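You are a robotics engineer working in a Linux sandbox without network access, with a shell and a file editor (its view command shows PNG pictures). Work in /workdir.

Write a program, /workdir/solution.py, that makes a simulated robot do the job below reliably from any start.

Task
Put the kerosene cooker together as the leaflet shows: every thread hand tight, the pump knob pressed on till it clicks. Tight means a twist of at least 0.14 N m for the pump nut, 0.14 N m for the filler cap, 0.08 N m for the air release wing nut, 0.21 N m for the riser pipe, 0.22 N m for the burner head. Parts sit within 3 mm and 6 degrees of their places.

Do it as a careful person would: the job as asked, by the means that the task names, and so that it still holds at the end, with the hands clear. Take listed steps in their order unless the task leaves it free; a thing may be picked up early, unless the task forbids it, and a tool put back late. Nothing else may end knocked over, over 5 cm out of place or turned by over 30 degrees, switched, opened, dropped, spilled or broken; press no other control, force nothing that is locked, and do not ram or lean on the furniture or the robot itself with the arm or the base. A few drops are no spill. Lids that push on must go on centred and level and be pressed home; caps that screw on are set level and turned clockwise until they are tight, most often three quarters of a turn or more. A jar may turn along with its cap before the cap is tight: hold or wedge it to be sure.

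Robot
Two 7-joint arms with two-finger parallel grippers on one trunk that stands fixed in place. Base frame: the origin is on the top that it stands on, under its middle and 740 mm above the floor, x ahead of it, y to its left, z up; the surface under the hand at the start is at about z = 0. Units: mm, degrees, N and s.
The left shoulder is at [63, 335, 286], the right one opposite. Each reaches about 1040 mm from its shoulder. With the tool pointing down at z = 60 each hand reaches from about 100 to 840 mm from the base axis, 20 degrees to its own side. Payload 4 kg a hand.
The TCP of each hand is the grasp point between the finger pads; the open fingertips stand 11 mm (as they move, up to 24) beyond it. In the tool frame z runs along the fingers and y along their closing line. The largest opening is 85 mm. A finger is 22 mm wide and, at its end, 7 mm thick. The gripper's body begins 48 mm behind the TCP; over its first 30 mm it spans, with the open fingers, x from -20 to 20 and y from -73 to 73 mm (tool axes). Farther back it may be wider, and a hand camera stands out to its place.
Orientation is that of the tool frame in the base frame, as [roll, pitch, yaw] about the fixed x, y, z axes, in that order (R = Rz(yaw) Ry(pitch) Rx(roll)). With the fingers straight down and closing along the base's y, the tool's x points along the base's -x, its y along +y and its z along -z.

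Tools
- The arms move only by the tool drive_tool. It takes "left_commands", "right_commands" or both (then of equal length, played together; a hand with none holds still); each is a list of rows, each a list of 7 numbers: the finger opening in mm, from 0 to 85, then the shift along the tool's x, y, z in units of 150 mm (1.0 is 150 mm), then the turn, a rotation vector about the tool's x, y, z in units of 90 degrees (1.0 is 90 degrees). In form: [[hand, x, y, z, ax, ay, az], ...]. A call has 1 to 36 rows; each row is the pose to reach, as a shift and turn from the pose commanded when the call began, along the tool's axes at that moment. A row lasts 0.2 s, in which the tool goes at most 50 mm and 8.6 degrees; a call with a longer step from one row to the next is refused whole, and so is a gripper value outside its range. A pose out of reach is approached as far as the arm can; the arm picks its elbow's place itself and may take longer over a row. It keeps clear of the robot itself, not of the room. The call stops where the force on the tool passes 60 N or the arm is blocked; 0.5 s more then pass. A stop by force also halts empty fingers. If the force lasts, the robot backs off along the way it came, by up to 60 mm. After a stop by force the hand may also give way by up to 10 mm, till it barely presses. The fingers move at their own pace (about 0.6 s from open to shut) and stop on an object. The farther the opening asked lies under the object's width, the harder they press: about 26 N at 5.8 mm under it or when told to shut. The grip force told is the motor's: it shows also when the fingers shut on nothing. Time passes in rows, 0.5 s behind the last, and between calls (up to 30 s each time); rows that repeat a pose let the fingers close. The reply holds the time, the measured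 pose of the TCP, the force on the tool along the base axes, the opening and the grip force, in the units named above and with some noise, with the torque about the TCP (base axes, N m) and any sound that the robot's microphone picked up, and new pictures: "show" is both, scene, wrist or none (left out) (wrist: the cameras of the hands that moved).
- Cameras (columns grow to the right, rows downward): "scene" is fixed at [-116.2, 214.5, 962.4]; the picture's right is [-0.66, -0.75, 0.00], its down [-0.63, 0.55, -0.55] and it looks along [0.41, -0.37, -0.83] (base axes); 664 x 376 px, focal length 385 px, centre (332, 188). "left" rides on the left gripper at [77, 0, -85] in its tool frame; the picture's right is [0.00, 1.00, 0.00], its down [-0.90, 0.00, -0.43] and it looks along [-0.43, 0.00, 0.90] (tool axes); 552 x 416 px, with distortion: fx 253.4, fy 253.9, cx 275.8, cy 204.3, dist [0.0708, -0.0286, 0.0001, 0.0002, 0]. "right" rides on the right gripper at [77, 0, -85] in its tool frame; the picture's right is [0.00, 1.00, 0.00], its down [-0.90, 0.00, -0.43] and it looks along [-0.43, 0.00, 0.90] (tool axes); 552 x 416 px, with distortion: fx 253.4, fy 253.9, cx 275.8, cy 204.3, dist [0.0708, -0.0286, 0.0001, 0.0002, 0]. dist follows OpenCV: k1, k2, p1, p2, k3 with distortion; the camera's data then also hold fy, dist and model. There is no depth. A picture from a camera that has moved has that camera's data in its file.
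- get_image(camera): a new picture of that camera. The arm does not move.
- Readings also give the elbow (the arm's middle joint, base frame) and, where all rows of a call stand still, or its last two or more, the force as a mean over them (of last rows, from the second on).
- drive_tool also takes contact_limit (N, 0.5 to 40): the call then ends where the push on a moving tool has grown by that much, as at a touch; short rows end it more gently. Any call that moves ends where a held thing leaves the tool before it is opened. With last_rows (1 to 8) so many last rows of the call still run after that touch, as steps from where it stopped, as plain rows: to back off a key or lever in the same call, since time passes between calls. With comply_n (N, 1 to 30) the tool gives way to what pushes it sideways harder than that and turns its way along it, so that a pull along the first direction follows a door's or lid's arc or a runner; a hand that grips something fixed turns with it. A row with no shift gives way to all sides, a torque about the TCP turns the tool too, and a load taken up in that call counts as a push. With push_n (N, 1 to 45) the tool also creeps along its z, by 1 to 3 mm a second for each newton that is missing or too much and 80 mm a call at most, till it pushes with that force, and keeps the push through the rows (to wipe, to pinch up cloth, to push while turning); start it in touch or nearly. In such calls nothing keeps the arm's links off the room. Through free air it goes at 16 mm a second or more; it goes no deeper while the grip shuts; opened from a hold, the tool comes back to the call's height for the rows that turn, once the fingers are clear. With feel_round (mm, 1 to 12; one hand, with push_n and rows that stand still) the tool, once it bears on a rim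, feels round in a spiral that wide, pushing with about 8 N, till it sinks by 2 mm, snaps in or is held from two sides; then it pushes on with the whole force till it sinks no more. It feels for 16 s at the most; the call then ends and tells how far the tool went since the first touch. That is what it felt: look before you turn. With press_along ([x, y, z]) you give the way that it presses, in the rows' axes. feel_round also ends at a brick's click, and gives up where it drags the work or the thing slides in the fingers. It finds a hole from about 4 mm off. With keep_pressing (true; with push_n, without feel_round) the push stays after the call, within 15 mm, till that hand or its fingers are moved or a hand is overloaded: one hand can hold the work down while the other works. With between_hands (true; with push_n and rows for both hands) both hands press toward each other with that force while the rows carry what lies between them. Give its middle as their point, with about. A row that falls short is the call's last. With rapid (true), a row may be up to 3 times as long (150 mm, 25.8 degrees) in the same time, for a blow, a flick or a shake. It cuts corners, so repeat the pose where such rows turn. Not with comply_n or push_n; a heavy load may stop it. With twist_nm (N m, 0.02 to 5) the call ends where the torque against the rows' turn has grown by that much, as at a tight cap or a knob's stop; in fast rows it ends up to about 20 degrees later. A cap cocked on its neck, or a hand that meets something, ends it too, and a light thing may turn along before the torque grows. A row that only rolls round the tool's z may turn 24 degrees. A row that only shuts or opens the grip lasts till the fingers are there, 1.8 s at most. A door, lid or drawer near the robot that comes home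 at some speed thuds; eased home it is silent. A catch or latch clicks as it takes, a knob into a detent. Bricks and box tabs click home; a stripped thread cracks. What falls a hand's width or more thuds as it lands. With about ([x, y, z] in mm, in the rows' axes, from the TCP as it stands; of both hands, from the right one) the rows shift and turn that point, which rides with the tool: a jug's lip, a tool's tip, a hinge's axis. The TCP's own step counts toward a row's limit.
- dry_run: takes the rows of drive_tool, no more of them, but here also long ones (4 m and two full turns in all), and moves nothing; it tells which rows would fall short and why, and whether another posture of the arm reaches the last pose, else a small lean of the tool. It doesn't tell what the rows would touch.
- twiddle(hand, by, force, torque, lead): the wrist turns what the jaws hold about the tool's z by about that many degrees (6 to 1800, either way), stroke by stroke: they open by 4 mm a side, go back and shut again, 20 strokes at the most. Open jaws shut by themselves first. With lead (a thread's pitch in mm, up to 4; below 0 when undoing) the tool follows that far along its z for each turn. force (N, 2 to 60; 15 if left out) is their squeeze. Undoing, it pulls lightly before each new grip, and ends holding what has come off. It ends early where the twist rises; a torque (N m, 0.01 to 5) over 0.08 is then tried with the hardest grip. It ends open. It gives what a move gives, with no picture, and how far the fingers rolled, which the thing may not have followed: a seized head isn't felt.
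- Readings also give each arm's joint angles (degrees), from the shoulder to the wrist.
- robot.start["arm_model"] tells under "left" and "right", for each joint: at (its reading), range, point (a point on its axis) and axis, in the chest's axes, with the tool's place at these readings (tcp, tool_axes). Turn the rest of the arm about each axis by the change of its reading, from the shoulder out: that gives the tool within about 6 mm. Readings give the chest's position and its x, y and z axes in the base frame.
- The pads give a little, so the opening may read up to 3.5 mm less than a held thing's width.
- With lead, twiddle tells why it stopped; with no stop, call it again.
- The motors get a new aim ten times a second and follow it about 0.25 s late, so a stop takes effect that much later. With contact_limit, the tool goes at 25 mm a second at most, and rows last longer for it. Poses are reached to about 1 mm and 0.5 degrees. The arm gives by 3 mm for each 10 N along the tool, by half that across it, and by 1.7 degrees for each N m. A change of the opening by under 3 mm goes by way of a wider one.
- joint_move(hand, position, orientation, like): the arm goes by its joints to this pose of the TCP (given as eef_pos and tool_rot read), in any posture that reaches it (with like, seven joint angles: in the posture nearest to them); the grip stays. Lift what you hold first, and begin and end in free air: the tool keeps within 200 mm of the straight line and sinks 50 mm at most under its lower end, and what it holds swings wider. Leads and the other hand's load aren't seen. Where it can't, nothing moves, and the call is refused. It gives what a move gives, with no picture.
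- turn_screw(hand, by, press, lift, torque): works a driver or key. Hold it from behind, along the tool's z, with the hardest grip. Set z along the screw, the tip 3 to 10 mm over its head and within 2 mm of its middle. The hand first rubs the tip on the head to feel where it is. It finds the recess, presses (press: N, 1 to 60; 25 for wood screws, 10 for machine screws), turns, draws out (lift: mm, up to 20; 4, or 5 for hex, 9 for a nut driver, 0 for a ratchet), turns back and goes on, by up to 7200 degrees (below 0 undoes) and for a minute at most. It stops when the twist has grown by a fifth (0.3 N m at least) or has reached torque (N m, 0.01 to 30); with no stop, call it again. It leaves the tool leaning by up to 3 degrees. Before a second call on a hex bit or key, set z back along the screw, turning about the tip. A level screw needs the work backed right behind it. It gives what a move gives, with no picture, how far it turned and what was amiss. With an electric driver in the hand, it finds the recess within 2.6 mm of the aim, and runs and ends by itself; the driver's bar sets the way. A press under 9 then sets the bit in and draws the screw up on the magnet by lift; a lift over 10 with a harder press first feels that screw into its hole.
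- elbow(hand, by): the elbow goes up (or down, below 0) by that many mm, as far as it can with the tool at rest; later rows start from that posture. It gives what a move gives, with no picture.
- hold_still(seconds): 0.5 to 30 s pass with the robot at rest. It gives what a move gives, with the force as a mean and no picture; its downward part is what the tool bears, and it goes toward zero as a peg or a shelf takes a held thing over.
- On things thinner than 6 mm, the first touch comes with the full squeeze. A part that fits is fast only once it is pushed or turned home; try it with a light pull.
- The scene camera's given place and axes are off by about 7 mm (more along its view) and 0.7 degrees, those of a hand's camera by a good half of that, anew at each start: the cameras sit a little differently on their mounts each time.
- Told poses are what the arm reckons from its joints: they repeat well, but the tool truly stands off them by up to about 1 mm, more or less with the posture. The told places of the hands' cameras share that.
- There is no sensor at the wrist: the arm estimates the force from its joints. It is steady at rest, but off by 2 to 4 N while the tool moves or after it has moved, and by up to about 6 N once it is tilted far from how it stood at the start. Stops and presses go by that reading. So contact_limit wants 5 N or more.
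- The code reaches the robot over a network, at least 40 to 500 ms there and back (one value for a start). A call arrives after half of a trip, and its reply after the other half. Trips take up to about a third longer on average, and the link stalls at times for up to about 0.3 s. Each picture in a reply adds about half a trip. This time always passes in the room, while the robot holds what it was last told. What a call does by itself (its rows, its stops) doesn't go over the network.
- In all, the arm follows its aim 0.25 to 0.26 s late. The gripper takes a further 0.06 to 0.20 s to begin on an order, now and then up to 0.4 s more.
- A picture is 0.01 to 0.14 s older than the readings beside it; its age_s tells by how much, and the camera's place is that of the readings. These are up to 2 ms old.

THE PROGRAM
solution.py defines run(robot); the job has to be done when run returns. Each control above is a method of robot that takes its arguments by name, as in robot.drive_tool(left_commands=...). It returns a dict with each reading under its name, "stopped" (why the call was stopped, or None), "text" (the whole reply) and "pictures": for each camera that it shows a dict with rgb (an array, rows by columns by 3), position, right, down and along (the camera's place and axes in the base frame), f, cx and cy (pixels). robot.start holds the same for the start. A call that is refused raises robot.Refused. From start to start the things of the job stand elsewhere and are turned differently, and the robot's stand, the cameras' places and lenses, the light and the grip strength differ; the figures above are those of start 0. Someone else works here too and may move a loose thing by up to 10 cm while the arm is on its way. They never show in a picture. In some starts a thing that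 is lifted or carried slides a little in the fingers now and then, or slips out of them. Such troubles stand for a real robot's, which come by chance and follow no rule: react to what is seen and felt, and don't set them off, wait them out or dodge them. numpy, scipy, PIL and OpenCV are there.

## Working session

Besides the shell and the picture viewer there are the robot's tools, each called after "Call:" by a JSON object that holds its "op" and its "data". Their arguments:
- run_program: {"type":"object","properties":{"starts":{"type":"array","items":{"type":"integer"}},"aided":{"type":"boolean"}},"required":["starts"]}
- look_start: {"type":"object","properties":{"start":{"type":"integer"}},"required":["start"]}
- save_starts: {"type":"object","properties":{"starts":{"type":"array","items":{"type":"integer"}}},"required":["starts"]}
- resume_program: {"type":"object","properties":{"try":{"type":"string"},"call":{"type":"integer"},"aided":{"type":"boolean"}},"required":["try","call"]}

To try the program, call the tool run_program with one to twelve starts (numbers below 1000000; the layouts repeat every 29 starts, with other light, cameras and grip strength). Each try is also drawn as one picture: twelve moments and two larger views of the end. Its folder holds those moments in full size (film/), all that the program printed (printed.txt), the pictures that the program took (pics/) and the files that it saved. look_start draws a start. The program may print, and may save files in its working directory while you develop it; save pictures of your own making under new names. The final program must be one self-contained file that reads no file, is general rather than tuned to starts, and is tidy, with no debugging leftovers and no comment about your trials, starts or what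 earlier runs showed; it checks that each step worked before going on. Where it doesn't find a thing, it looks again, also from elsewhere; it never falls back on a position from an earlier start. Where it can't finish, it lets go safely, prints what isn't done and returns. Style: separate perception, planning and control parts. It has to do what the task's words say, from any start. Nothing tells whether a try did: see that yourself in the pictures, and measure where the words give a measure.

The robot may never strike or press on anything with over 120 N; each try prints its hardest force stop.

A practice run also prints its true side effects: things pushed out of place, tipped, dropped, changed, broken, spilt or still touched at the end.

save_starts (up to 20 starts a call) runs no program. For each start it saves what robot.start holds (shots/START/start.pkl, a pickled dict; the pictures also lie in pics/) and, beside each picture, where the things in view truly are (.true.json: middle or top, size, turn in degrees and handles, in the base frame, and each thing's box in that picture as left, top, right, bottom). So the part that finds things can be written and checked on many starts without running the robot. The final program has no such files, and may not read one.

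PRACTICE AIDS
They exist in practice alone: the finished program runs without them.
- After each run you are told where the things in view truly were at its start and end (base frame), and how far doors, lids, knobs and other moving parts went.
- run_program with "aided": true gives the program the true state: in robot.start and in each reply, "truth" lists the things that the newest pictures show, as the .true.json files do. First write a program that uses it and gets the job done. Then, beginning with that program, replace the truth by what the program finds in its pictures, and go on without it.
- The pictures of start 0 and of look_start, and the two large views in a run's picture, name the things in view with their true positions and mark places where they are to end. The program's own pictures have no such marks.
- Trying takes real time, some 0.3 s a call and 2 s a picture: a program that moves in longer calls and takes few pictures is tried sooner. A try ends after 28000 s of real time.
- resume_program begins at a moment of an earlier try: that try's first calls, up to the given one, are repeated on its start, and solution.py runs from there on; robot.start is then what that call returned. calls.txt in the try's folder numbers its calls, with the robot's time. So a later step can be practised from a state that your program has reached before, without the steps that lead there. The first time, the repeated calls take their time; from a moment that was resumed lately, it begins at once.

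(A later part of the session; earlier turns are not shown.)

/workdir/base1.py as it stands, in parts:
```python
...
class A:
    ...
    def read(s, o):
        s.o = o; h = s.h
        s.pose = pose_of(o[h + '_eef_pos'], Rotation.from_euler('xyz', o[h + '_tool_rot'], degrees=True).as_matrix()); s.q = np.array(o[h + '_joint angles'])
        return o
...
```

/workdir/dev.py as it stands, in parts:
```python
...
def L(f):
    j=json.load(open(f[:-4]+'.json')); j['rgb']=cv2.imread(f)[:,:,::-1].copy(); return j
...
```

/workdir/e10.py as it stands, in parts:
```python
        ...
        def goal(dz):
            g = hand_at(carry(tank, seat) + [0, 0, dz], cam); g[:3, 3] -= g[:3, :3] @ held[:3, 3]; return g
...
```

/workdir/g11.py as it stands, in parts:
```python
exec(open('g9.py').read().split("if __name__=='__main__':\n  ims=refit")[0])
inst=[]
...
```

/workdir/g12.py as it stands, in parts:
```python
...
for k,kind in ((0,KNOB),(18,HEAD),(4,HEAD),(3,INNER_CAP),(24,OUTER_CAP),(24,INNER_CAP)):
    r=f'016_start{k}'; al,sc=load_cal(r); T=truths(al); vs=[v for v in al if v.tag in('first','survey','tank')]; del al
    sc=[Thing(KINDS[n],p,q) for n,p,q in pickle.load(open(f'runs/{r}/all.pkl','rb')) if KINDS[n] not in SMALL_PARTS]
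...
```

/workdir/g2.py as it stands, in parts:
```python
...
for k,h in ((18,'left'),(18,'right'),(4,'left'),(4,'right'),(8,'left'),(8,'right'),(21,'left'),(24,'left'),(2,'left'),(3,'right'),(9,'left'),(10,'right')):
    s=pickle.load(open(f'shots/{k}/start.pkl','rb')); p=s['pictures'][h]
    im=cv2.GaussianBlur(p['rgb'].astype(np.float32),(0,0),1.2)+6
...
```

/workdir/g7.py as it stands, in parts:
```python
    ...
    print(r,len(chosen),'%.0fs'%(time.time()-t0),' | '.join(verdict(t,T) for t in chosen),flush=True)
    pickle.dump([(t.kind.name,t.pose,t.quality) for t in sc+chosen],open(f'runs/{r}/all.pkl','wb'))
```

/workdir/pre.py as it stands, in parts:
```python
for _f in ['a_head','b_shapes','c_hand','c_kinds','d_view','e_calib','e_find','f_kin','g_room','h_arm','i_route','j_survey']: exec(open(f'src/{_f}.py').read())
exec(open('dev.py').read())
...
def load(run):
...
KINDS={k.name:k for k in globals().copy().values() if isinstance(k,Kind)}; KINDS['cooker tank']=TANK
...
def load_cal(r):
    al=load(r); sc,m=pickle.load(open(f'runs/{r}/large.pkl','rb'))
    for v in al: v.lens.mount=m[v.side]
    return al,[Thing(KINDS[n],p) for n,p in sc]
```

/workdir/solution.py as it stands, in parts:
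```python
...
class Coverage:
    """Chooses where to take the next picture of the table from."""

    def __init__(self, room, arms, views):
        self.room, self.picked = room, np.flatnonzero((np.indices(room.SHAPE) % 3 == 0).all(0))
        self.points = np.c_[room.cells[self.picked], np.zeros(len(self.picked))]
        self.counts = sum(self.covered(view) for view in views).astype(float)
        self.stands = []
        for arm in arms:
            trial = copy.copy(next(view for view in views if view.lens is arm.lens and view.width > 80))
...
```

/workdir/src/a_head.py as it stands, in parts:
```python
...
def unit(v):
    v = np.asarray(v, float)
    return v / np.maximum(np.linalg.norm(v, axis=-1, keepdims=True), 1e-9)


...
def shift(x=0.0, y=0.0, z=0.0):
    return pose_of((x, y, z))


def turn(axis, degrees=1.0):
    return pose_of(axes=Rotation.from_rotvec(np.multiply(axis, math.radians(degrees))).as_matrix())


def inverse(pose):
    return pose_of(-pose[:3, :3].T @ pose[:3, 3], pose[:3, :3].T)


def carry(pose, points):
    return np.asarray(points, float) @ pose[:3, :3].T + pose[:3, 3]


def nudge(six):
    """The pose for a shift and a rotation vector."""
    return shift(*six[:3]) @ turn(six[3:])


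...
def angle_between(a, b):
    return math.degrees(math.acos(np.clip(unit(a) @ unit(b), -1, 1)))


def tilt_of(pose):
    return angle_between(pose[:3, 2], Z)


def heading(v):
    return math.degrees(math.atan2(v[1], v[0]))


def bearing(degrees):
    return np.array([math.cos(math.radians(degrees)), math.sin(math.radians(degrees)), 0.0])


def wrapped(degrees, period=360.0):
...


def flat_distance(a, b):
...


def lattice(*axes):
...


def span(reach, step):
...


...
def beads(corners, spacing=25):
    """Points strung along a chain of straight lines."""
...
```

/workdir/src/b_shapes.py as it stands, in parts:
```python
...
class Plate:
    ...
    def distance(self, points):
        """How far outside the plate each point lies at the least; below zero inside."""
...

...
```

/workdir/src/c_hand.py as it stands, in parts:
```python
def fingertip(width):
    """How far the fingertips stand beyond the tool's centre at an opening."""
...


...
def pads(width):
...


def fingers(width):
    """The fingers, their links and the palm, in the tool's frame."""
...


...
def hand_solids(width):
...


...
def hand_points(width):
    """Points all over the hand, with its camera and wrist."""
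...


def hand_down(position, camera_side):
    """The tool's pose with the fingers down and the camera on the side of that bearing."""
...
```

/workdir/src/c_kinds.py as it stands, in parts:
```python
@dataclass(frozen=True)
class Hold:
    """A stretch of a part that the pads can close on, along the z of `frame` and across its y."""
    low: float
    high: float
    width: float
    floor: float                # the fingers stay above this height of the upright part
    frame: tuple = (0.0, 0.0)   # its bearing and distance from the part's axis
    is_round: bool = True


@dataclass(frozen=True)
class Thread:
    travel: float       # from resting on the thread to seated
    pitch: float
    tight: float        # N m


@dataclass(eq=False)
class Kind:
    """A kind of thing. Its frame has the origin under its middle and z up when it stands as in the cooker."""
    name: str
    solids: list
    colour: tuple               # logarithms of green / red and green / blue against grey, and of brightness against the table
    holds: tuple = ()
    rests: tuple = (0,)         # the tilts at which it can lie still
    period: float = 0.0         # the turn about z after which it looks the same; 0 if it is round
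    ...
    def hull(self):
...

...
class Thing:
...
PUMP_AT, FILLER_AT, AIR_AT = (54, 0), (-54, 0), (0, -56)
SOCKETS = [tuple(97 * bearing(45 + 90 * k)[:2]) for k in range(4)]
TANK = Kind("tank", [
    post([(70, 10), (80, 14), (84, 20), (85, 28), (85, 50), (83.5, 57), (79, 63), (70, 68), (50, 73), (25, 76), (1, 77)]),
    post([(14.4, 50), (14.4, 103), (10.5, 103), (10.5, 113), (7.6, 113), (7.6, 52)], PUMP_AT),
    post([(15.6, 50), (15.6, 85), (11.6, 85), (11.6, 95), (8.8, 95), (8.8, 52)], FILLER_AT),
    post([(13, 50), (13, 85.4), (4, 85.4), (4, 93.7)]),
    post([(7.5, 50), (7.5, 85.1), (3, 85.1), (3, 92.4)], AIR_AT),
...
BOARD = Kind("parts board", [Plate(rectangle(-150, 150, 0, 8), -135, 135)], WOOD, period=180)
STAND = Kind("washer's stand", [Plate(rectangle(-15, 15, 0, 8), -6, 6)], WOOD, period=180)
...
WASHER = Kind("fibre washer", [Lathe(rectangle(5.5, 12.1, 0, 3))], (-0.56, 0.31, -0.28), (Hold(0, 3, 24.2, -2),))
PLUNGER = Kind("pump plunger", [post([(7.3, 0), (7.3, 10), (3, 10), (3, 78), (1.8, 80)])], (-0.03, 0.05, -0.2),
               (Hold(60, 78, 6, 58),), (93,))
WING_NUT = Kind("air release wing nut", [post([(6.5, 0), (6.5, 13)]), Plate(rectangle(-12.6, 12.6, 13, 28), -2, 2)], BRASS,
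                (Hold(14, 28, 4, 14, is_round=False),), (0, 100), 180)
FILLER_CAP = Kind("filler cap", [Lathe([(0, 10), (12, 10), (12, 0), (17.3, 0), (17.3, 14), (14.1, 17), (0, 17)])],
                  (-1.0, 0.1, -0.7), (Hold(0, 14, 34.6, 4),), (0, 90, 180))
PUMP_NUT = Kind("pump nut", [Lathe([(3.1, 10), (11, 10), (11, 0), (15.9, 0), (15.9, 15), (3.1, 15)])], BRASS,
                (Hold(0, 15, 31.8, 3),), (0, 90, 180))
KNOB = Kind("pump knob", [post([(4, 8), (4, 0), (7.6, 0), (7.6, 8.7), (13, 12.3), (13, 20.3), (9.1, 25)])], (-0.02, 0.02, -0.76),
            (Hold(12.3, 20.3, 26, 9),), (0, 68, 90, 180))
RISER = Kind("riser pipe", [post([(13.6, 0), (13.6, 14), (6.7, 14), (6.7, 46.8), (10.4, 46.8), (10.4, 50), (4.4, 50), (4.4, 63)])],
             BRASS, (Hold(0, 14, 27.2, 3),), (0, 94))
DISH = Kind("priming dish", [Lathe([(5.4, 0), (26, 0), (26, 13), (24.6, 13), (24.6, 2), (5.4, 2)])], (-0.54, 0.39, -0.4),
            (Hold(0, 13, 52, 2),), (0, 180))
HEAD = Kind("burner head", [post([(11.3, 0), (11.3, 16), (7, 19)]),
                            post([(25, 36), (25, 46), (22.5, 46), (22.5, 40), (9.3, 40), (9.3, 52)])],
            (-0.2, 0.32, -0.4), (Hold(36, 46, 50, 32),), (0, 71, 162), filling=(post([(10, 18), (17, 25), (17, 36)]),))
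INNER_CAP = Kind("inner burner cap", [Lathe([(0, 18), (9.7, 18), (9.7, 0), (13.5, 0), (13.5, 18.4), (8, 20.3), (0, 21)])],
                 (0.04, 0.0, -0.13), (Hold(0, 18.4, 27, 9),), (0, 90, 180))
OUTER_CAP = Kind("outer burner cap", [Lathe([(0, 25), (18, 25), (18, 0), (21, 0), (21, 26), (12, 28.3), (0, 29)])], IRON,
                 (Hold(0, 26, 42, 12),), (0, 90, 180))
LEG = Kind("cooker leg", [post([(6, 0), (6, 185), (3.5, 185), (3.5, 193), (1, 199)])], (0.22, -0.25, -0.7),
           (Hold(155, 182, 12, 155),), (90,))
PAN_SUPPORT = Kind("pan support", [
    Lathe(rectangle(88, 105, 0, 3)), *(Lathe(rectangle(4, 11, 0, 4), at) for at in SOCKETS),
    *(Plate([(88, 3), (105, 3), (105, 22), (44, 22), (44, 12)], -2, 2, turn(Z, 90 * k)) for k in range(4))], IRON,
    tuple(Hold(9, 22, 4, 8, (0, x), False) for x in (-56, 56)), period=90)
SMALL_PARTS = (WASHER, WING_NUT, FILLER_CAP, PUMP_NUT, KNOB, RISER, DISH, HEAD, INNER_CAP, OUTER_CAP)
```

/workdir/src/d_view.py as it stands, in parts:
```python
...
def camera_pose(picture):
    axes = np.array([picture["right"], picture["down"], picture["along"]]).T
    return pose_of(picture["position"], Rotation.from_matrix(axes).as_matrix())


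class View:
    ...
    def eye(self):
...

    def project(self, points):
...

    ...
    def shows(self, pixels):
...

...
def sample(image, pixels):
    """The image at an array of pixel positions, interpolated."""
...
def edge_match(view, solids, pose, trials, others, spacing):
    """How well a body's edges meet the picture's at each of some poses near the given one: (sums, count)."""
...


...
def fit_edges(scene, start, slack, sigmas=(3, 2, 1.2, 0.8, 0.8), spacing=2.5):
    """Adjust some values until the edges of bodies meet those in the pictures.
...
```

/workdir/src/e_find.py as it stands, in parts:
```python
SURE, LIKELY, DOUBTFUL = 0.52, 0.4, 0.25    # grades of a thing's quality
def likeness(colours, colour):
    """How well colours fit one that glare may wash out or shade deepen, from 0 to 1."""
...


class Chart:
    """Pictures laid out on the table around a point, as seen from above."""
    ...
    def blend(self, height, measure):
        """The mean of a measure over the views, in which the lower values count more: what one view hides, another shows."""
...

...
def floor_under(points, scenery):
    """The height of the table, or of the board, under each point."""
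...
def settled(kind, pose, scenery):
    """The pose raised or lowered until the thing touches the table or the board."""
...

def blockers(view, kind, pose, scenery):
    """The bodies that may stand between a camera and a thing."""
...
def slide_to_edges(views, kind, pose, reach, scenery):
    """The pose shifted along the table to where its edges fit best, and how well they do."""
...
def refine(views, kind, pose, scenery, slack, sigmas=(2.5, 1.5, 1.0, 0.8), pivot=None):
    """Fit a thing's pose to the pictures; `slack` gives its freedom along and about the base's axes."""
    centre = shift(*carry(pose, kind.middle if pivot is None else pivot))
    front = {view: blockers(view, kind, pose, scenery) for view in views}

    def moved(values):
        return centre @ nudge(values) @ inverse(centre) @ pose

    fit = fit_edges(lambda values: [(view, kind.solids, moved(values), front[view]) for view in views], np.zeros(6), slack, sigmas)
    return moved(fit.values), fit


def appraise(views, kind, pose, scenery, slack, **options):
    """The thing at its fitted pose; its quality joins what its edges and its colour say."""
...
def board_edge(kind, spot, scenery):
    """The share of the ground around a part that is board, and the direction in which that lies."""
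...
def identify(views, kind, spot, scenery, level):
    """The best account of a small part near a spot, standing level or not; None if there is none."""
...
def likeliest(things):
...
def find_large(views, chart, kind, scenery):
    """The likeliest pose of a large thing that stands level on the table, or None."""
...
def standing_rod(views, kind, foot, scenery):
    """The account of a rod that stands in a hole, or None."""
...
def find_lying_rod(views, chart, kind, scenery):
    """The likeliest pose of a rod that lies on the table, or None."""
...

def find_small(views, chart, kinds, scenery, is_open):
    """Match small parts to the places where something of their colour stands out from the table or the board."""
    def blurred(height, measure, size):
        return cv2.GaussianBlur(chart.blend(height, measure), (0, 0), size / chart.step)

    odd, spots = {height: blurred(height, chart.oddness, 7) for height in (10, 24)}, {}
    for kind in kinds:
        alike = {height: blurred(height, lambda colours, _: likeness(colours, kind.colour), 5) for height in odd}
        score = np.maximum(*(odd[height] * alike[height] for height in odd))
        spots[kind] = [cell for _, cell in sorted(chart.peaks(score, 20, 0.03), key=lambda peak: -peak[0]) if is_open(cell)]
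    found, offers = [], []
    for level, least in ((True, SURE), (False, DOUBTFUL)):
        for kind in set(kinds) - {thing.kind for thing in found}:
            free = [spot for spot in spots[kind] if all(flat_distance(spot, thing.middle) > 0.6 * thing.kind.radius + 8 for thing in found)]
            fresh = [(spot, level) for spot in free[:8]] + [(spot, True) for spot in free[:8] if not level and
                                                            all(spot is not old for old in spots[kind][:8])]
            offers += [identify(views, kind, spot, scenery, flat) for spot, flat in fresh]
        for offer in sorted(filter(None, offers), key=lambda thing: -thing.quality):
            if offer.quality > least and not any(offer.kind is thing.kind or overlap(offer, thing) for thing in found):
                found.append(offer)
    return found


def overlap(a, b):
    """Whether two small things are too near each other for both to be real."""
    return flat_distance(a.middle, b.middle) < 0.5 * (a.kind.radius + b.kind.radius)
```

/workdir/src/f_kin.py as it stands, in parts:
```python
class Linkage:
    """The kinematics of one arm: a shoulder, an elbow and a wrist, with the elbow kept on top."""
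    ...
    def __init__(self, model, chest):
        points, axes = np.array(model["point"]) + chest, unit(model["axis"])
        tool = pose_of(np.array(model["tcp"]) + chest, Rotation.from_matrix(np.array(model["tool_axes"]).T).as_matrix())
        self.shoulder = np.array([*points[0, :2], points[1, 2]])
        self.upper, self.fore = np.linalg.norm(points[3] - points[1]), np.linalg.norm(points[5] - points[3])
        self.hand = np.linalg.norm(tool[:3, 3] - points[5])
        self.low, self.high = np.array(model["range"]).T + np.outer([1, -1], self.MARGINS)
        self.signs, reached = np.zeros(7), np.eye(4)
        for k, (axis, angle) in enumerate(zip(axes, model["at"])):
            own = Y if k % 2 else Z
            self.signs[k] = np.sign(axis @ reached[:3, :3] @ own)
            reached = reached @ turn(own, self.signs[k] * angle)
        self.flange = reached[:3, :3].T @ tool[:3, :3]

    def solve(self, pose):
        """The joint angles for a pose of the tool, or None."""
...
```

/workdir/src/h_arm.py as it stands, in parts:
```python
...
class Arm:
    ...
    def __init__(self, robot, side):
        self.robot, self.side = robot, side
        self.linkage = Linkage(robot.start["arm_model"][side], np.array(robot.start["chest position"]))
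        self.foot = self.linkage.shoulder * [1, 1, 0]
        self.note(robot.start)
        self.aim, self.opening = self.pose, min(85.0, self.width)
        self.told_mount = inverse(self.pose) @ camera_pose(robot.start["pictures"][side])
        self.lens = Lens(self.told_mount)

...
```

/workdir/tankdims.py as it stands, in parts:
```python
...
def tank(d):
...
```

```bash
cd /workdir; python - <<'EOF'
s=open('src/e_find.py').read()
i=s.index('def find_small'); j=s.index('def overlap')
s=s[:i]+'''def find_small(views, chart, kinds, scenery, is_open):
    """Match small parts to the places where something of their colour stands out from the table or the board."""
    def blurred(height, measure, size):
        return cv2.GaussianBlur(chart.blend(height, measure), (0, 0), size / chart.step)

    odd, untried = {height: blurred(height, chart.oddness, 7) for height in (10, 24)}, {}
    for kind in kinds:
        alike = {height: blurred(height, lambda colours, _: likeness(colours, kind.colour), 5) for height in odd}
        peaks = chart.peaks(np.maximum(*(odd[height] * alike[height] for height in odd)), 20, 0.03)
        spots = [cell for _, cell in sorted(peaks, key=lambda peak: -peak[0]) if is_open(cell)]
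        untried[kind] = {True: spots, False: spots}
    found, offers = [], []
    for level, count, least in ((True, 7, SURE), (False, 5, SURE), (True, 20, LIKELY), (False, 8, DOUBTFUL)):
        for kind in kinds:
            if all(thing.kind is not kind for thing in found):
                free = [spot for spot in untried[kind][level]
                        if all(flat_distance(spot, thing.middle) > 0.6 * thing.kind.radius + 8 for thing in found)]
                offers += [identify(views, kind, spot, scenery, level) for spot in free[:count]]
                untried[kind][level] = free[count:]
        for offer in sorted(filter(None, offers), key=lambda thing: -thing.quality):
            if offer.quality > least and not any(offer.kind is thing.kind or overlap(offer, thing) for thing in found):
                found.append(offer)
    return found


def overlap(a, b):
    """Whether two small things are too near each other for both to be real."""
    return flat_distance(a.middle, b.middle) < 0.5 * (a.kind.radius + b.kind.radius)


def find_part(views, kind, spot, radius, scenery, is_open):
    """The likeliest account of a part that has come to rest somewhere around a spot, or None."""
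    if kind in SMALL_PARTS:
        return likeliest(find_small(views, Chart(views, spot, radius), [kind], scenery, is_open))
    chart = Chart(views, spot, radius + kind.radius, 5.0 if kind is PAN_SUPPORT else 3.0)
    if kind is PAN_SUPPORT:
        return find_large(views, chart, kind, scenery)
    return find_lying_rod(views, chart, kind, scenery)


def find_again(views, thing, scenery):
    """The account that near views give of a part at the place where it is thought to be, or None."""
    kind, pose = thing.kind, thing.pose
    if kind in (LEG, PLUNGER) and tilt_of(pose) < 30:
        return standing_rod(views, kind, pose[:3, 3], scenery)
    level = kind is PAN_SUPPORT or min(tilt_of(pose), 180 - tilt_of(pose)) < 1
    slack = [3, 3, 0.3, 0.01, 0.01, 5] if level else [3, 3, 1.5, 4, 4, 5]
    things = [appraise(views, kind, slide_to_edges(views, kind, pose, 10, scenery)[0], scenery, slack)]
    if kind in SMALL_PARTS:
        things.append(identify(views, kind, thing.middle, scenery, True))
        if not level or likeliest(things).quality < SURE + 0.1 or 0 < board_edge(kind, thing.middle, scenery)[0] < 1:
            things.append(identify(views, kind, thing.middle, scenery, False))
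    return likeliest(things)


def find_in_hand(view, kind, held, scenery):
    """The account of a part between the pads, where it may have slid or turned, in the tool's frame."""
    def appraised(pose):
        front = blockers(view, kind, view.tool @ pose, scenery)
        fit = fit_edges(lambda v: [(view, kind.solids, view.tool @ nudge(v) @ pose, front)], np.zeros(6), [1.5, 0.3, 1.5, 0.15, 2, 0.01])
        return Thing(kind, nudge(fit.values) @ pose, fit.support, fit.count)

    slides = np.array([shift(x, 0, z) @ turn(Y, angle) @ held for x, z, angle in lattice(span(8, 1), np.arange(-4, 17), span(15, 2.5))])
    match = edge_match(view, kind.solids, view.tool @ held, view.tool @ slides, (), 5)[0]
    steady, slid = appraised(held), appraised(slides[np.argmax(match)])
    return slid if slid.quality > 1.15 * steady.quality + 0.03 else steady


def find_cooker(view, tank, parts, others):
    """The account of the tank, near its last pose; `parts` are on it, each as (kind, pose on the tank)."""
    def bodies(pose):
        return [(TANK.solids, pose)] + [(kind.solids, pose @ place) for kind, place in parts]

    def appraised(start):
        def scene(values):
            everything = bodies(start @ shift(*values[:3]) @ turn(Z, values[3]))
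            return [(view, *body, others + everything[:k] + everything[k + 1:]) for k, body in enumerate(everything)]

        fit = fit_edges(scene, np.zeros(4), [2, 2, 0.3, 1.5], spacing=3.5)
        return Thing(TANK, start @ shift(*fit.values[:2]) @ turn(Z, fit.values[3]), fit.support, fit.count)

    found = appraised(tank)
    for reach, turns in ((14, span(12, 2)), (110, span(45, 5))):
        if found.quality < LIKELY:
            spots = lattice(span(reach - 14, 28), span(reach - 14, 28), [0])
            trials = [slide_to_edges([view], TANK, shift(*spot) @ tank @ turn(Z, spin), 14, []) for spot in spots for spin in turns]
            found = max(found, appraised(max(trials, key=lambda trial: trial[1])[0]), key=lambda thing: thing.quality)
    return found


'''
open('src/e_find.py','w').write(s)

s=open('src/c_kinds.py').read()
s=s.rstrip()+'''


@dataclass(frozen=True)
class Step:
    """A step of the leaflet; heights are those of the part's foot over the table."""
    kind: Kind
    at: tuple
    entry: float        # clear above what it goes onto
    seat: float         # home
    thread: Thread = None

    @property
    def place(self):
        return shift(*self.at, self.seat)


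STEPS = (Step(WASHER, (0, 0), 94, 86), Step(PLUNGER, PUMP_AT, 113, 78),
         Step(WING_NUT, AIR_AT, 93, 86, Thread(6.0, 1.0, 0.08)), Step(FILLER_CAP, FILLER_AT, 95, 86, Thread(4.5, 1.5, 0.14)),
         Step(PUMP_NUT, PUMP_AT, 158, 104, Thread(4.5, 1.5, 0.14)), Step(KNOB, PUMP_AT, 158, 149),
         Step(RISER, (0, 0), 94, 89, Thread(4.5, 1.5, 0.21)), Step(DISH, (0, 0), 152, 139),
         Step(HEAD, (0, 0), 152, 141, Thread(5.0, 1.5, 0.22)), Step(INNER_CAP, (0, 0), 193, 181), Step(OUTER_CAP, (0, 0), 202, 181),
         *(Step(LEG, at, 75, 30) for at in SOCKETS), Step(PAN_SUPPORT, (0, 0), 229, 216))


'''
s=s.replace("(Hold(155, 182, 12, 155),), (90,))","(Hold(155, 182, 12, 155),), (90,))")
open('src/c_kinds.py','w').write(s)
EOF
cat > src/g_room.py <<'EOF'
class Room:
    """What stands in the hands' way: the things that are known, and the space that no picture shows to be free."""

    CELL, CORNER, SHAPE = 10.0, np.array([-500.0, -1250.0]), (165, 250)
    TALL, UNSEEN = 275.0, 700.0     # the heights to allow for on the table and beyond it

    def __init__(self, mast_top, feet):
        self.cells = self.CORNER + self.CELL * lattice(*map(np.arange, self.SHAPE))
        self.ceiling = np.full(len(self.cells), self.UNSEEN)
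        self.sightings = np.zeros(len(self.cells), int)
        self.mast = np.concatenate([beads([(0, 0, 0), (0, 0, 110)]) + 30 * bearing(60 * k) for k in range(6)]
                                   + [beads([(0, 0, 110), mast_top])])
        self.feet = np.array([*feet, (0, 0, 0)])
        self.explain(self.feet, 90)
        self.things = []
        self.refresh()

    def carve(self, view):
        """Wherever a line of sight reaches the bare table, the space above that line is free."""
        near = np.flatnonzero(np.linalg.norm(self.cells - view.eye[:2], axis=1) < 750)
        for level in (250, 200, 150, 100, 60, 30, 15, 0):
            if level < view.eye[2] - 60:
                free = near[sample(view.bare, view.project(np.c_[self.cells[near], np.full(len(near), level)])) > 250]
                self.ceiling[free] = np.minimum(self.ceiling[free], level)
                self.sightings[free] += level == 0
        under_hand = np.linalg.norm(self.cells - view.tool[:2, 3], axis=1) < 135
        self.ceiling[under_hand] = np.minimum(self.ceiling[under_hand], self.TALL)

    def explain(self, points, margin):
        """Take whatever hides the table near these points to be something known."""
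        self.ceiling[cKDTree(points[:, :2]).query(self.cells, distance_upper_bound=margin)[0] < margin] = 0

    def add(self, *things):
        for thing in things:
            self.things.append(thing)
            self.explain(thing.points, 22)
        self.refresh()

    def remove(self, *things):
        self.things = [thing for thing in self.things if thing not in things]
        self.refresh()

    def apart_from(self, thing):
        return [other for other in self.things if other is not thing]

    def refresh(self, without=None):
        """Gather the obstacles anew, leaving out the thing that is being handled."""
        self.cloud = np.concatenate([[(0, 0, -100)], *(thing.points for thing in self.apart_from(without))])
        self.cloud = self.cloud[np.abs(self.cloud[:, 2]) > 2]
        self.tree = cKDTree(self.cloud)
        self.inland = np.full(len(self.cells), -1.0)    # how far each cell lies inside the outline of the table
        table = ndimage.binary_opening((self.sightings > 1).reshape(self.SHAPE), iterations=2).ravel()
        if table.any():
            sides = ConvexHull(self.cells[table]).equations
            self.inland = -(self.cells @ sides[:, :2].T + sides[:, 2]).max(1)
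        heights = np.minimum(self.ceiling, np.where(self.inland > 10, self.TALL, self.UNSEEN))
        self.heights = ndimage.maximum_filter(ndimage.minimum_filter(heights.reshape(self.SHAPE), 2), 3).ravel()

    def index(self, points):
        index = np.round((np.asarray(points)[..., :2] - self.CORNER) / self.CELL).astype(int)
        return np.ravel_multi_index(tuple(index.T), self.SHAPE, mode="clip")

    def trespass(self, points):
        """How many of the points lie in space that isn't known to be free."""
        return int((points[:, 2] < self.heights[self.index(points)]).sum())

    def gaps(self, points, most):
        """How far each point is from the known things and the table."""
        return np.minimum(self.tree.query(points, distance_upper_bound=most)[0], np.clip(points[:, 2], 0, most))

    def clearance(self, tool, width):
        """The gap between the hand and the nearest known thing, up to 20 mm."""
        local = carry(inverse(tool), self.cloud)
        local = local[(np.abs(local[:, :2]) < 120).all(1) & (local[:, 2] < 45)]
        return min([20.0] + [plate.distance(local).min() for plate in hand_solids(width) if len(local)])

    def height_around(self, point, radius):
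        return self.cloud[np.linalg.norm(self.cloud[:, :2] - point[:2], axis=1) < radius, 2].max(initial=0)

    def open_ground(self):
        """A test of whether a part not yet known might lie at a spot."""
        tall = ndimage.binary_dilation(ndimage.binary_opening(self.heights.reshape(self.SHAPE) >= 150, np.ones((9, 9)))).ravel()
        taken = cKDTree(np.concatenate([self.feet, *(thing.points for thing in self.things if thing.kind not in (BOARD, STAND)
                                                     and thing.quality > LIKELY - 0.1 * (thing.kind not in SMALL_PARTS))])[:, :2])
        return lambda spot: (self.inland[self.index(spot)] > -15 and not tall[self.index(spot)] and taken.query(spot[:2])[0] > 5
                             and cdist([spot], self.feet).min() > 58)

    def elbow_room(self):
        """How far each cell is from anything on the table, from the board's edge and from the table's."""
        floor = floor_under(np.c_[self.cells, np.zeros(len(self.cells))], self.things).reshape(self.SHAPE)
        taken = (self.heights > 0) | (self.inland < 30) | (ndimage.morphological_gradient(floor, 2) > 0).ravel()
        taken[self.index(self.cloud[self.cloud[:, 2] > BOARD.height + 1])] = True
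        taken |= cdist(self.cells, self.feet[:, :2]).min(1) < 90
        return self.CELL * ndimage.distance_transform_edt(~taken.reshape(self.SHAPE)).ravel()


EOF
cat > src/i_route.py <<'EOF'
CRUISE = 335.0      # height of the tool's centre on its way from place to place


def skeleton(linkage, joints):
    """Points along the middle of an arm, from its foot to its palm, and the pose of its tool."""
    bones, tool = linkage.bones(joints)
    return beads([linkage.foot, *bones, carry(tool, (0, 0, -60))]), tool


def robot_gap(room, linkage, joints, width, others):
    """How much room an arm has to spare toward its own foot, the camera mast and the other arm's points."""
    line, tool = skeleton(linkage, joints)
    hand = carry(tool, hand_points(width))
    return min(cdist(hand, line[:22]).min() - 58, cdist(hand, room.mast).min() - 45, cdist(line[12:], room.mast).min() - 90,
               cdist(hand, others).min() - 62, cdist(line, others).min() - 132)


@dataclass(eq=False)
class Posture:
    joints: np.ndarray
    pose: np.ndarray


def posture(linkage, pose):
    joints = linkage.solve(pose)
    return None if joints is None else Posture(joints, pose)


def raised(linkage, pose, most):
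    """The posture straight above a pose, as high as the arm gets up to `most`; None if that is no height at all."""
    return next(filter(None, (posture(linkage, shift(z=rise) @ pose) for rise in np.arange(most, 15, -15))), None)


def waypoints(linkage, end, cruise):
    """Sets of postures that lead from one end of a route up to cruising height and to a comfortable distance."""
    above = raised(linkage, end.pose, cruise - end.pose[2, 3])
    out = (end.pose[:3, 3] - linkage.foot) * [1, 1, 0]
    easy = linkage.solve(hand_down(linkage.foot + unit(out) * np.clip(np.linalg.norm(out), 300, 480) + cruise * Z, heading(out)))
    if easy is not None:
        easy[6] = end.joints[6]
        easy = Posture(easy, linkage.bones(easy)[1])
    return [via for via in ([], [above], [easy], [above, easy]) if all(via)]


@dataclass
class Route:
    postures: list
    blocked: bool       # by something known or by the robot itself
    trespass: float     # into space that isn't known to be free


def plan_route(room, linkage, start, goal, width, load, others):
    """The best way between two postures; `load` holds the points of what the hand carries, in the tool's frame."""
    moving = np.concatenate([hand_points(width), load])
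    cruise = CRUISE + max(0.0, moving[:, 2].max() - 60)

    def troubles(joints):
        line, tool = skeleton(linkage, joints)
        points = np.concatenate([carry(tool, moving), line[30:-12] - 50 * Z])
        gaps, spare = room.gaps(points, 30), robot_gap(room, linkage, joints, width, others)
        return np.array([((1 - gaps / 30) ** 2).sum() + max(0.0, 1 - spare / 20), room.trespass(points), max(12 - gaps.min(), -spare, 0)])

    @lru_cache(maxsize=None)
    def leg_troubles(a, b):
        way = np.abs(b.joints - a.joints)
        steps = np.linspace(a.joints, b.joints, 3 + int(way[:6].max() / 2.5 + way[6] / 12))[1:-1]
        found = np.array([troubles(joints) for joints in steps])
        found[:, 2] = found[:, 2] > unavoidable + 3 * (unavoidable > 0)
        return found.sum(0)

    unavoidable = max(troubles(start.joints)[2], troubles(goal.joints)[2])
    best, least = None, math.inf
    for route in sorted(([start, *out, *back[::-1], goal] for out in waypoints(linkage, start, cruise)
                         for back in waypoints(linkage, goal, cruise)), key=len):
        if 0.3 * len(route) < least:
            crowding, trespass, blocked = sum(leg_troubles(a, b) for a, b in itertools.pairwise(route))
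            total = 0.3 * len(route) + crowding + 0.3 * trespass + 1000 * blocked
            if total < least:
                postures = [step for a, b in itertools.pairwise(route) for step in gentle_steps(linkage, a, b)]
                best, least = Route(postures, blocked > 0, trespass), total
    return best


def gentle_steps(linkage, a, b):
    """Split a move of the joints until the tool stays near the straight line in each piece."""
    path = np.array([linkage.bones(joints)[1][:3, 3] for joints in np.linspace(a.joints, b.joints, 9)])
    strays = np.linalg.norm(path - np.linspace(path[0], path[-1], 9), axis=1).max() > 140
    if strays or path[:, 2].min() < path[[0, -1], 2].min() - 30:
        middle = Posture((a.joints + b.joints) / 2, linkage.bones((a.joints + b.joints) / 2)[1])
        return gentle_steps(linkage, a, middle) + gentle_steps(linkage, middle, b)
    return [b]


EOF
python - <<'EOF'
s=open('/workdir/src/f_kin.py').read()
s=s.replace("        self.upper, self.fore =","        self.foot = self.shoulder * [1, 1, 0]\n        self.upper, self.fore =")
open('/workdir/src/f_kin.py','w').write(s)
EOF
cat > src/j_survey.py <<'EOF'
class Coverage:
    """Chooses where to take the next picture of the table from."""

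    def __init__(self, room, cameras, views):
        """`cameras` pairs the linkage of each arm with any view that it took with open fingers."""
        self.room, self.picked = room, np.flatnonzero((np.indices(room.SHAPE) % 3 == 0).all(0))
        self.points = np.c_[room.cells[self.picked], np.zeros(len(self.picked))]
        self.counts = sum((self.covered(view) for view in views), np.zeros(len(self.picked)))
        self.stands = []
        for linkage, view in cameras:
            trial = copy.copy(view)
            for out, side, roll in itertools.product((290, 380, 470, 560), span(110, 14), (0, -80, 80, -150, 150)):
                trial.tool = hand_down(linkage.foot + out * bearing(side) + (CRUISE - 20) * Z, side + roll)
                if linkage.solve(trial.tool) is not None:
                    self.stands.append((linkage, trial.tool, self.covered(trial)))

    def covered(self, view):
        steep = np.linalg.norm(self.points[:, :2] - view.eye[:2], axis=1) < 0.95 * view.eye[2]
        return steep & view.shows(view.project(self.points))

    def add(self, view):
        self.counts += self.covered(view)
        self.stands = [stand for stand in self.stands if np.abs(stand[1] - view.tool).max() > 1.5 or
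                       angle_between(stand[1][:3, 0], view.tool[:3, 0]) > 5]

    def ranked(self, middle, radius, thorough):
        """The stands that add enough to what is known around a point, the best first, each as (linkage, pose).

        Bare table needs to be seen only once, unless the search is thorough."""
        near = np.linalg.norm(self.points[:, :2] - middle[:2], axis=1) < radius
        inland = self.room.inland[self.picked]
        cluttered = thorough | (ndimage.maximum_filter(self.room.ceiling.reshape(self.room.SHAPE), 3).ravel()[self.picked] > 0)
        worth = near * np.where(self.counts == 0, inland > -120, cluttered * (inland > 0) * (self.counts < 4) * 2 / (1 + self.counts))
        gains = [worth @ covered for _, _, covered in self.stands]
        return [self.stands[k][:2] for k in np.argsort(gains)[::-1] if gains[k] > 20]


EOF
cat > src/k_grasp.py <<'EOF'
LEANS = (0, -8, 8, -16, 16, -25, 25, -35, 35, -42, 42, -50, 50, -58, 58)
PICK_GAP, SEAT_GAP = 15.0, 7.0      # by how much the open fingers clear a part, on the table and on the cooker
STAND_OFFS = (120, 95, 70)          # how far from a part the hand stops to look at it


@dataclass(frozen=True, eq=False)
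class Grip:
    hold: Hold
    pose: np.ndarray    # of the tool, in the part's frame
    merit: float        # the share of the hold that the pads cover well


@lru_cache(maxsize=None)
def grips(hold, lean):
    """The ways to close on a hold with the tool leaning from the part's axis by some degrees, the best first."""
    axes = turn(Y, lean) @ turn(X, 180)
    across, along = axes[:3, 0], axes[:3, 2]
    ends = lattice(span(14, 2), [0], hold.floor + 11 * abs(across[2]) + np.arange(hold.high - hold.floor))
    band = np.linspace(hold.low, hold.high, 13)[:, None] * Z - ends[:, None]
    sideways, depth = band @ across, -band @ along
    cover = np.clip((11 - np.abs(sideways)) / 5, 0, 1) * np.clip(depth / 2.5, 0, 1) * (depth < 36)
    merits = cover.mean(1) - 0.01 * np.abs(sideways.mean(1)) - 0.001 * depth.mean(1)
    frame = turn(Z, hold.frame[0]) @ shift(hold.frame[1])
    return [Grip(hold, frame @ shift(*ends[k] - fingertip(hold.width) * along) @ axes, merits[k])
            for k in np.argsort(-merits) if merits[k] > 0.2]


def squared_up(pose):
    """The same pose of a round part, turned about its axis so that its y is level."""
    up = pose[2, :3]
    return pose @ turn(Z, heading(up)) if math.hypot(up[0], up[1]) > 0.01 else pose


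def turned_like(kind, pose, like):
    """The same pose of a part, turned about its axis to be as near as it can to another."""
    spin = heading(pose[:3, :3].T @ like[:3, 0])
    return pose @ turn(Z, spin - wrapped(spin, kind.period) if kind.period else spin)


@dataclass
class Plan:
    """How an arm takes a part and where it brings it: to its seat, or to a spot on the table for a better grip."""
    cost: float
    linkage: Linkage
    grip: Grip
    part: np.ndarray            # the pose of the part, turned about its axis as the grip needs it
    spot: np.ndarray = None     # its pose on the table, if it doesn't go to its seat


class Planner:
    """Finds grips that fit both where a part lies and where it goes."""

    def __init__(self, room, linkages):
        self.room, self.linkages = room, linkages

    def stand_off(self, linkage, tool):
        return next(filter(None, (posture(linkage, tool @ shift(z=-back)) for back in STAND_OFFS)), None)

    def stance(self, linkage, kind, part, grip, gap):
        """What speaks against a hand holding a part at a pose, coming or leaving; infinite if it can't."""
        room, tool, width = self.room, part @ grip.pose, min(85.0, grip.hold.width + gap)
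        hand, here = carry(tool, hand_points(width)), posture(linkage, tool)
        back = here and self.stand_off(linkage, tool)
        if not back or hand[:, 2].min() < 0.5 or hand[hand_points(width)[:, 2] < -20, 2].min() < 8:
            return math.inf
        other = next(other for other in self.linkages if other is not linkage)
        spare = min(robot_gap(room, linkage, end.joints, width, beads([other.foot, other.shoulder + 60 * Z])) for end in (here, back))
        clear = math.inf
        for pose, opening in ((tool, width), (tool, grip.hold.width), (tool @ shift(z=-50), width)):
            clear = min(clear, room.clearance(pose, opening)) if min(clear, spare) > 0.5 else 0
        if clear <= 0.5:
            return math.inf
        needed = room.height_around(part[:3, 3], kind.radius + 100) + 25 - carry(part, kind.hull)[:, 2].min()
        top = raised(linkage, tool, max(needed, 60))
        short = max(needed, 60) - (top.pose[2, 3] - tool[2, 3] if top else 0)
        return (3 / (1 + clear) + max(0.0, 1 - spare / 25) + 0.1 * room.trespass(np.concatenate([hand, carry(back.pose, hand_points(width))]))
                + short / 25 + (STAND_OFFS[0] - np.linalg.norm((back.pose - tool)[:3, 3])) / 50
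                + abs(here.joints[6]) / 300 + 0.2 * (abs(here.joints[5]) < 15))

    def picks(self, linkage, thing, hold, lean):
        """For each grip of that lean that can take the part: the cost, and the part's pose as the grip needs it."""
        kind, ways, best = thing.kind, grips(hold, lean), {}
        tips = np.array([carry(grip.pose, np.concatenate([pad.corners for pad in pads(hold.width)])) for grip in ways]).reshape(-1, 3)
        for spin in np.arange(0, 360, kind.period or 15) if ways else ():
            part = (thing.pose if kind.period else squared_up(thing.pose)) @ turn(Z, spin)
            points = carry(part, tips)
            fits = (points[:, 2] - floor_under(points, self.room.things)).reshape(len(ways), -1).min(1) > 0.9
            if fits.any():
                grip = ways[np.argmax(fits)]
                cost = self.stance(linkage, kind, part, grip, PICK_GAP) + 3 * (1 - grip.merit)
                cost += abs((part @ grip.pose)[2, 1]) + max(0.0, tilt_of(part @ grip.pose @ turn(X, 180)) - 35) / 20
                if cost < best.get(grip, (math.inf,))[0]:
                    best[grip] = cost, part
        return best

    def seating(self, linkage, grip, step, tank):
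        """The cost of seating a part, its turn about its axis as it goes on, and the sweep of a screwing stroke."""
        kind, pitch = step.kind, 10 if step.thread else step.kind.period or 15
        seat = tank @ step.place @ shift(z=1 if step.thread else 2.5)
        gap = SEAT_GAP if grip.hold.is_round or not step.thread else 2 * kind.hull[:, 0].max() + SEAT_GAP - grip.hold.width
        costs = np.array([self.stance(linkage, kind, seat @ turn(Z, spin), grip, gap) for spin in np.arange(0, 360, pitch)])
        if not step.thread:
            return costs.min(), pitch * np.argmin(costs), 0
        best = math.inf, 0, 0
        for sweep in range(40, 241, pitch) if grip.hold.is_round else (kind.period,):
            worst = np.max([np.roll(costs, k) for k in range(sweep // pitch + 1)], axis=0) + 100 / sweep
            best = min(best, (worst.min(), pitch * np.argmin(worst), sweep))
        return best

    def spots(self, linkage, thing, finishers):
        """Open places on the table that this arm reaches with ease, and so does one that can seat the part."""
        cells = self.room.cells
        awkward = [np.maximum(0, np.abs(np.linalg.norm(cells - arm.foot[:2], axis=1) - 440) - 130) for arm in (linkage, *finishers)]
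        room = self.room.elbow_room()
        worth = np.minimum(room, 60 + thing.kind.radius) - awkward[0] - np.min(awkward[1:], axis=0) - 0.02 * cdist(cells, [thing.middle[:2]])[:, 0]
        worth[room < thing.kind.hull[:, :2].max() + 12] = -math.inf
        for _ in range(3):
            if worth.max() > -50:
                spot = cells[np.argmax(worth)]
                worth[np.linalg.norm(cells - spot, axis=1) < 90] = -math.inf
                yield spot

    def staging(self, linkage, grip, thing, spots):
        """The cost of setting a part down, upright or nearer to that than it was, and its pose there."""
        kind, best = thing.kind, (math.inf, None)
        for tilt in [0] + [side * rest for rest in kind.rests if 80 < rest < tilt_of(thing.pose) - 45 for side in (1, -1)]:
            if tilt_of(turn(Y, tilt) @ grip.pose @ turn(X, 180)) < 60:
                for rank, spot in enumerate(spots):
                    for spin in range(0, 360, 30):
                        part = settled(kind, shift(*spot) @ turn(Z, spin) @ turn(Y, tilt) @ shift(*-kind.middle), self.room.things)
                        cost = self.stance(linkage, kind, part, grip, SEAT_GAP) + abs(tilt) / 30 + 0.2 * rank
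                        cost += max(0.0, tilt_of(part @ grip.pose @ turn(X, 180)) - 35) / 20
                        best = (cost, part) if cost < best[0] else best
        return best

    def choose(self, thing, step, tank, may_stage, last_used):
        """The best plan for a part, or None."""
        self.room.refresh(without=thing)
        seating = lru_cache(maxsize=None)(lambda linkage, grip: self.seating(linkage, grip, step, tank)[0])
        plain = grips(thing.kind.holds[0], 0)[0]
        may_stage &= 0 in thing.kind.rests and thing.kind is not WASHER

        @lru_cache(maxsize=None)
        def spots(linkage):
            finishers = [arm for arm in self.linkages if seating(arm, plain) < math.inf]
            return list(self.spots(linkage, thing, finishers or self.linkages))

        best = Plan(math.inf, None, None, None)
        for lean, hold, linkage in itertools.product(LEANS, thing.kind.holds, self.linkages):
            direct = abs(lean) / (2.5 if step.thread else 6 if may_stage else 12) + 0.5 * (linkage is not last_used)
            staged = 5 + abs(lean) / 40 if may_stage else math.inf
            if min(direct, staged) + 0.6 < best.cost:
                for grip, (cost, part) in self.picks(linkage, thing, hold, lean).items():
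                    if cost + direct < best.cost:
                        best = min(best, Plan(cost + direct + seating(linkage, grip), linkage, grip, part), key=lambda plan: plan.cost)
                    if cost + staged < best.cost:
                        extra, spot = self.staging(linkage, grip, thing, spots(linkage))
                        best = min(best, Plan(cost + staged + extra, linkage, grip, part, spot), key=lambda plan: plan.cost)
        self.room.refresh()
        return best if best.cost < math.inf else None


EOF
cat > p1.py <<'EOF'
exec(open('pre.py').read())
def linkages(k):
    s=pickle.load(open(f'shots/{k}/start.pkl','rb'))
    return [Linkage(s['arm_model'][h],np.array(s['chest position'])) for h in('left','right')], s['pictures']['scene']['position']
def play(room,L,tank,things):
    pl=Planner(room,L); last=None; out=[]
    for step in STEPS:
        t0=time.time(); c=[t for t in things if t.kind is step.kind]
        if not c: out.append(step.kind.name[-6:]+' -'); room.add(Thing(step.kind,tank.pose@step.place)); continue
        th=min(c,key=lambda t:flat_distance(t.middle,tank.middle)); things.remove(th); s=step.kind.name[-6:]; may=True
        for _ in range(4):
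            p=pl.choose(th,step,tank.pose,may,last)
            if p is None: s+=' NONE'; break
            last=p.linkage; lean=tilt_of(p.grip.pose@turn(X,180))*np.sign(-p.grip.pose[0,2])
            s+=f" {'LR'[L.index(last)]}{p.cost:.1f}"+(f'^{lean:.0f}' if abs(lean)>1 else '')
            if p.spot is None:
                if step.thread: room.refresh(without=th); s+=' w%d'%pl.seating(last,p.grip,step,tank.pose)[2]
                break
            room.remove(th); th=Thing(th.kind,p.spot); room.add(th); may=tilt_of(p.spot)>10; s+=f'>({p.spot[0,3]:.0f},{p.spot[1,3]:.0f},t{tilt_of(p.spot):.0f})'
        room.remove(th); room.add(Thing(step.kind,tank.pose@step.place))
        if time.time()-t0>8: s+=' %.0fs'%(time.time()-t0)
        out.append(s)
    return ' | '.join(out)
if __name__=='__main__':
  for k in sys.argv[1:]:
    r=f'016_start{k}'; al,_=load_cal(r); L,mast=linkages(k); room=Room(mast,[l.foot for l in L]); t0=time.time()
    for v in al:
        if v.tag in('first','survey','tank'): room.carve(v)
    del al
    things=[Thing(KINDS[n],p,q) for n,p,q in pickle.load(open(f'runs/{r}/all.pkl','rb'))]; room.add(*things)
    print(k,play(room,L,things[0],things),'%.0fs'%(time.time()-t0),flush=True)
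EOF
sed -i "s/'j_survey'\]/'j_survey','k_grasp']/" pre.py
(OMP_NUM_THREADS=1 python p1.py 21 0 9 18 > tmp/a.txt 2>&1 &  OMP_NUM_THREADS=1 python p1.py 2 3 4 24 > tmp/b.txt 2>&1; wait); cat tmp/a.txt tmp/b.txt
```

```text
21 washer R4.0^8 | lunger R2.9^-25 | ng nut L7.3^25>(320,-30,t0) L2.4 w180 | er cap L3.1 w230 | mp nut L8.8^25>(170,-30,t0) L3.0 w240 | p knob R3.7^-8 | r pipe R3.9 w80 | g dish R7.3^25 | r head L1.9 w240 | er cap L7.8^25 | er cap R2.6 | er leg R4.0^-35 | er leg - | er leg - | er leg - | upport R1.2 22s
0 washer L2.5 | lunger L1.3 | ng nut R5.7^8 w180 | er cap R3.0 w230 | mp nut R3.0 w240 | p knob L1.1 | r pipe NONE | g dish R3.1 | r head R1.3 w240 | er cap R12.7^-50>(490,10,t0) R2.4 | er cap R2.1 | er leg R0.6 | er leg R0.6 | er leg R0.6 | er leg R1.4 | upport R0.7 16s
9 washer L2.6 | lunger L1.3 | ng nut L1.8 w180 | er cap R8.4^35>(250,-30,t0) R2.6 w230 | mp nut L3.0 w240 | p knob R1.0 | r pipe R3.9 w80 | g dish L1.7 | r head R7.7^-42>(500,-400,t0) R1.2 w240 | er cap R2.4 | er cap R2.1 | er leg R0.6 | er leg R0.6 | er leg R0.8 | er leg L3.0^16 | upport L0.8 21s
18 washer R2.9 | lunger R3.7^35 | ng nut R2.5 w180 | er cap R7.7^25>(40,-640,t0) R7.5^8 w60 | mp nut R3.1 w240 | p knob R1.1 | r pipe R3.6 w80 | g dish R2.0 | r head NONE | er cap R3.4 | er cap R3.0 | er leg R2.2^8 | er leg R2.6^16 | er leg R2.4^8 | er leg R1.2 | upport R1.0 20s
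2 washer R4.6^16 | lunger R2.4^8 | ng nut R1.9 w180 | er cap R2.8 w240 | mp nut R3.0 w240 | p knob R0.6 | r pipe R45.2^-58>(90,-710,t0) R3.4 w80 | g dish R1.4 | r head L5.7^-8 w110 | er cap R4.7^8 | er cap NONE | er leg R0.6 | er leg R0.6 | er leg R0.6 | er leg R0.6 | upport R0.6 17s
3 washer L2.6 | lunger L1.2 | ng nut R5.9>(140,-630,t0) NONE | er cap L3.2 w170 | mp nut R6.3>(320,-150,t0) L2.9 w230 | p knob L0.5 | r pipe R6.9>(280,90,t0) L3.8 w80 | g dish L3.9^-8 | r head R1.7 w240 | er cap R2.8 | er cap R2.1 | er leg R0.6 | er leg R0.6 | er leg R1.9^8 | er leg R1.4 | upport R0.6 22s
4 washer L2.4 | lunger L0.4 | ng nut L2.0 w180 | er cap L2.8 w230 | mp nut R7.3^16>(520,-530,t0) R2.7 w230 | p knob NONE | r pipe R3.4 w80 | g dish L1.8 | r head L1.8 w240 | er cap R3.2 | er cap R2.2 | er leg L1.2 | er leg L1.8^8 | er leg L1.6^8 | er leg - | upport L0.6 15s
24 washer R2.5 | lunger R2.8^16 | ng nut R1.9 w180 | er cap R2.9 w230 | mp nut L3.5 w240 | p knob NONE | r pipe L3.8 w80 | g dish L2.1 | r head L9.1^58>(470,-60,t0) L1.3 w240 | er cap L2.4 | er cap L7.5^25 | er leg L1.6^8 | er leg L1.5^8 | er leg L0.7 | er leg L0.6 | upport L0.6 19s
```

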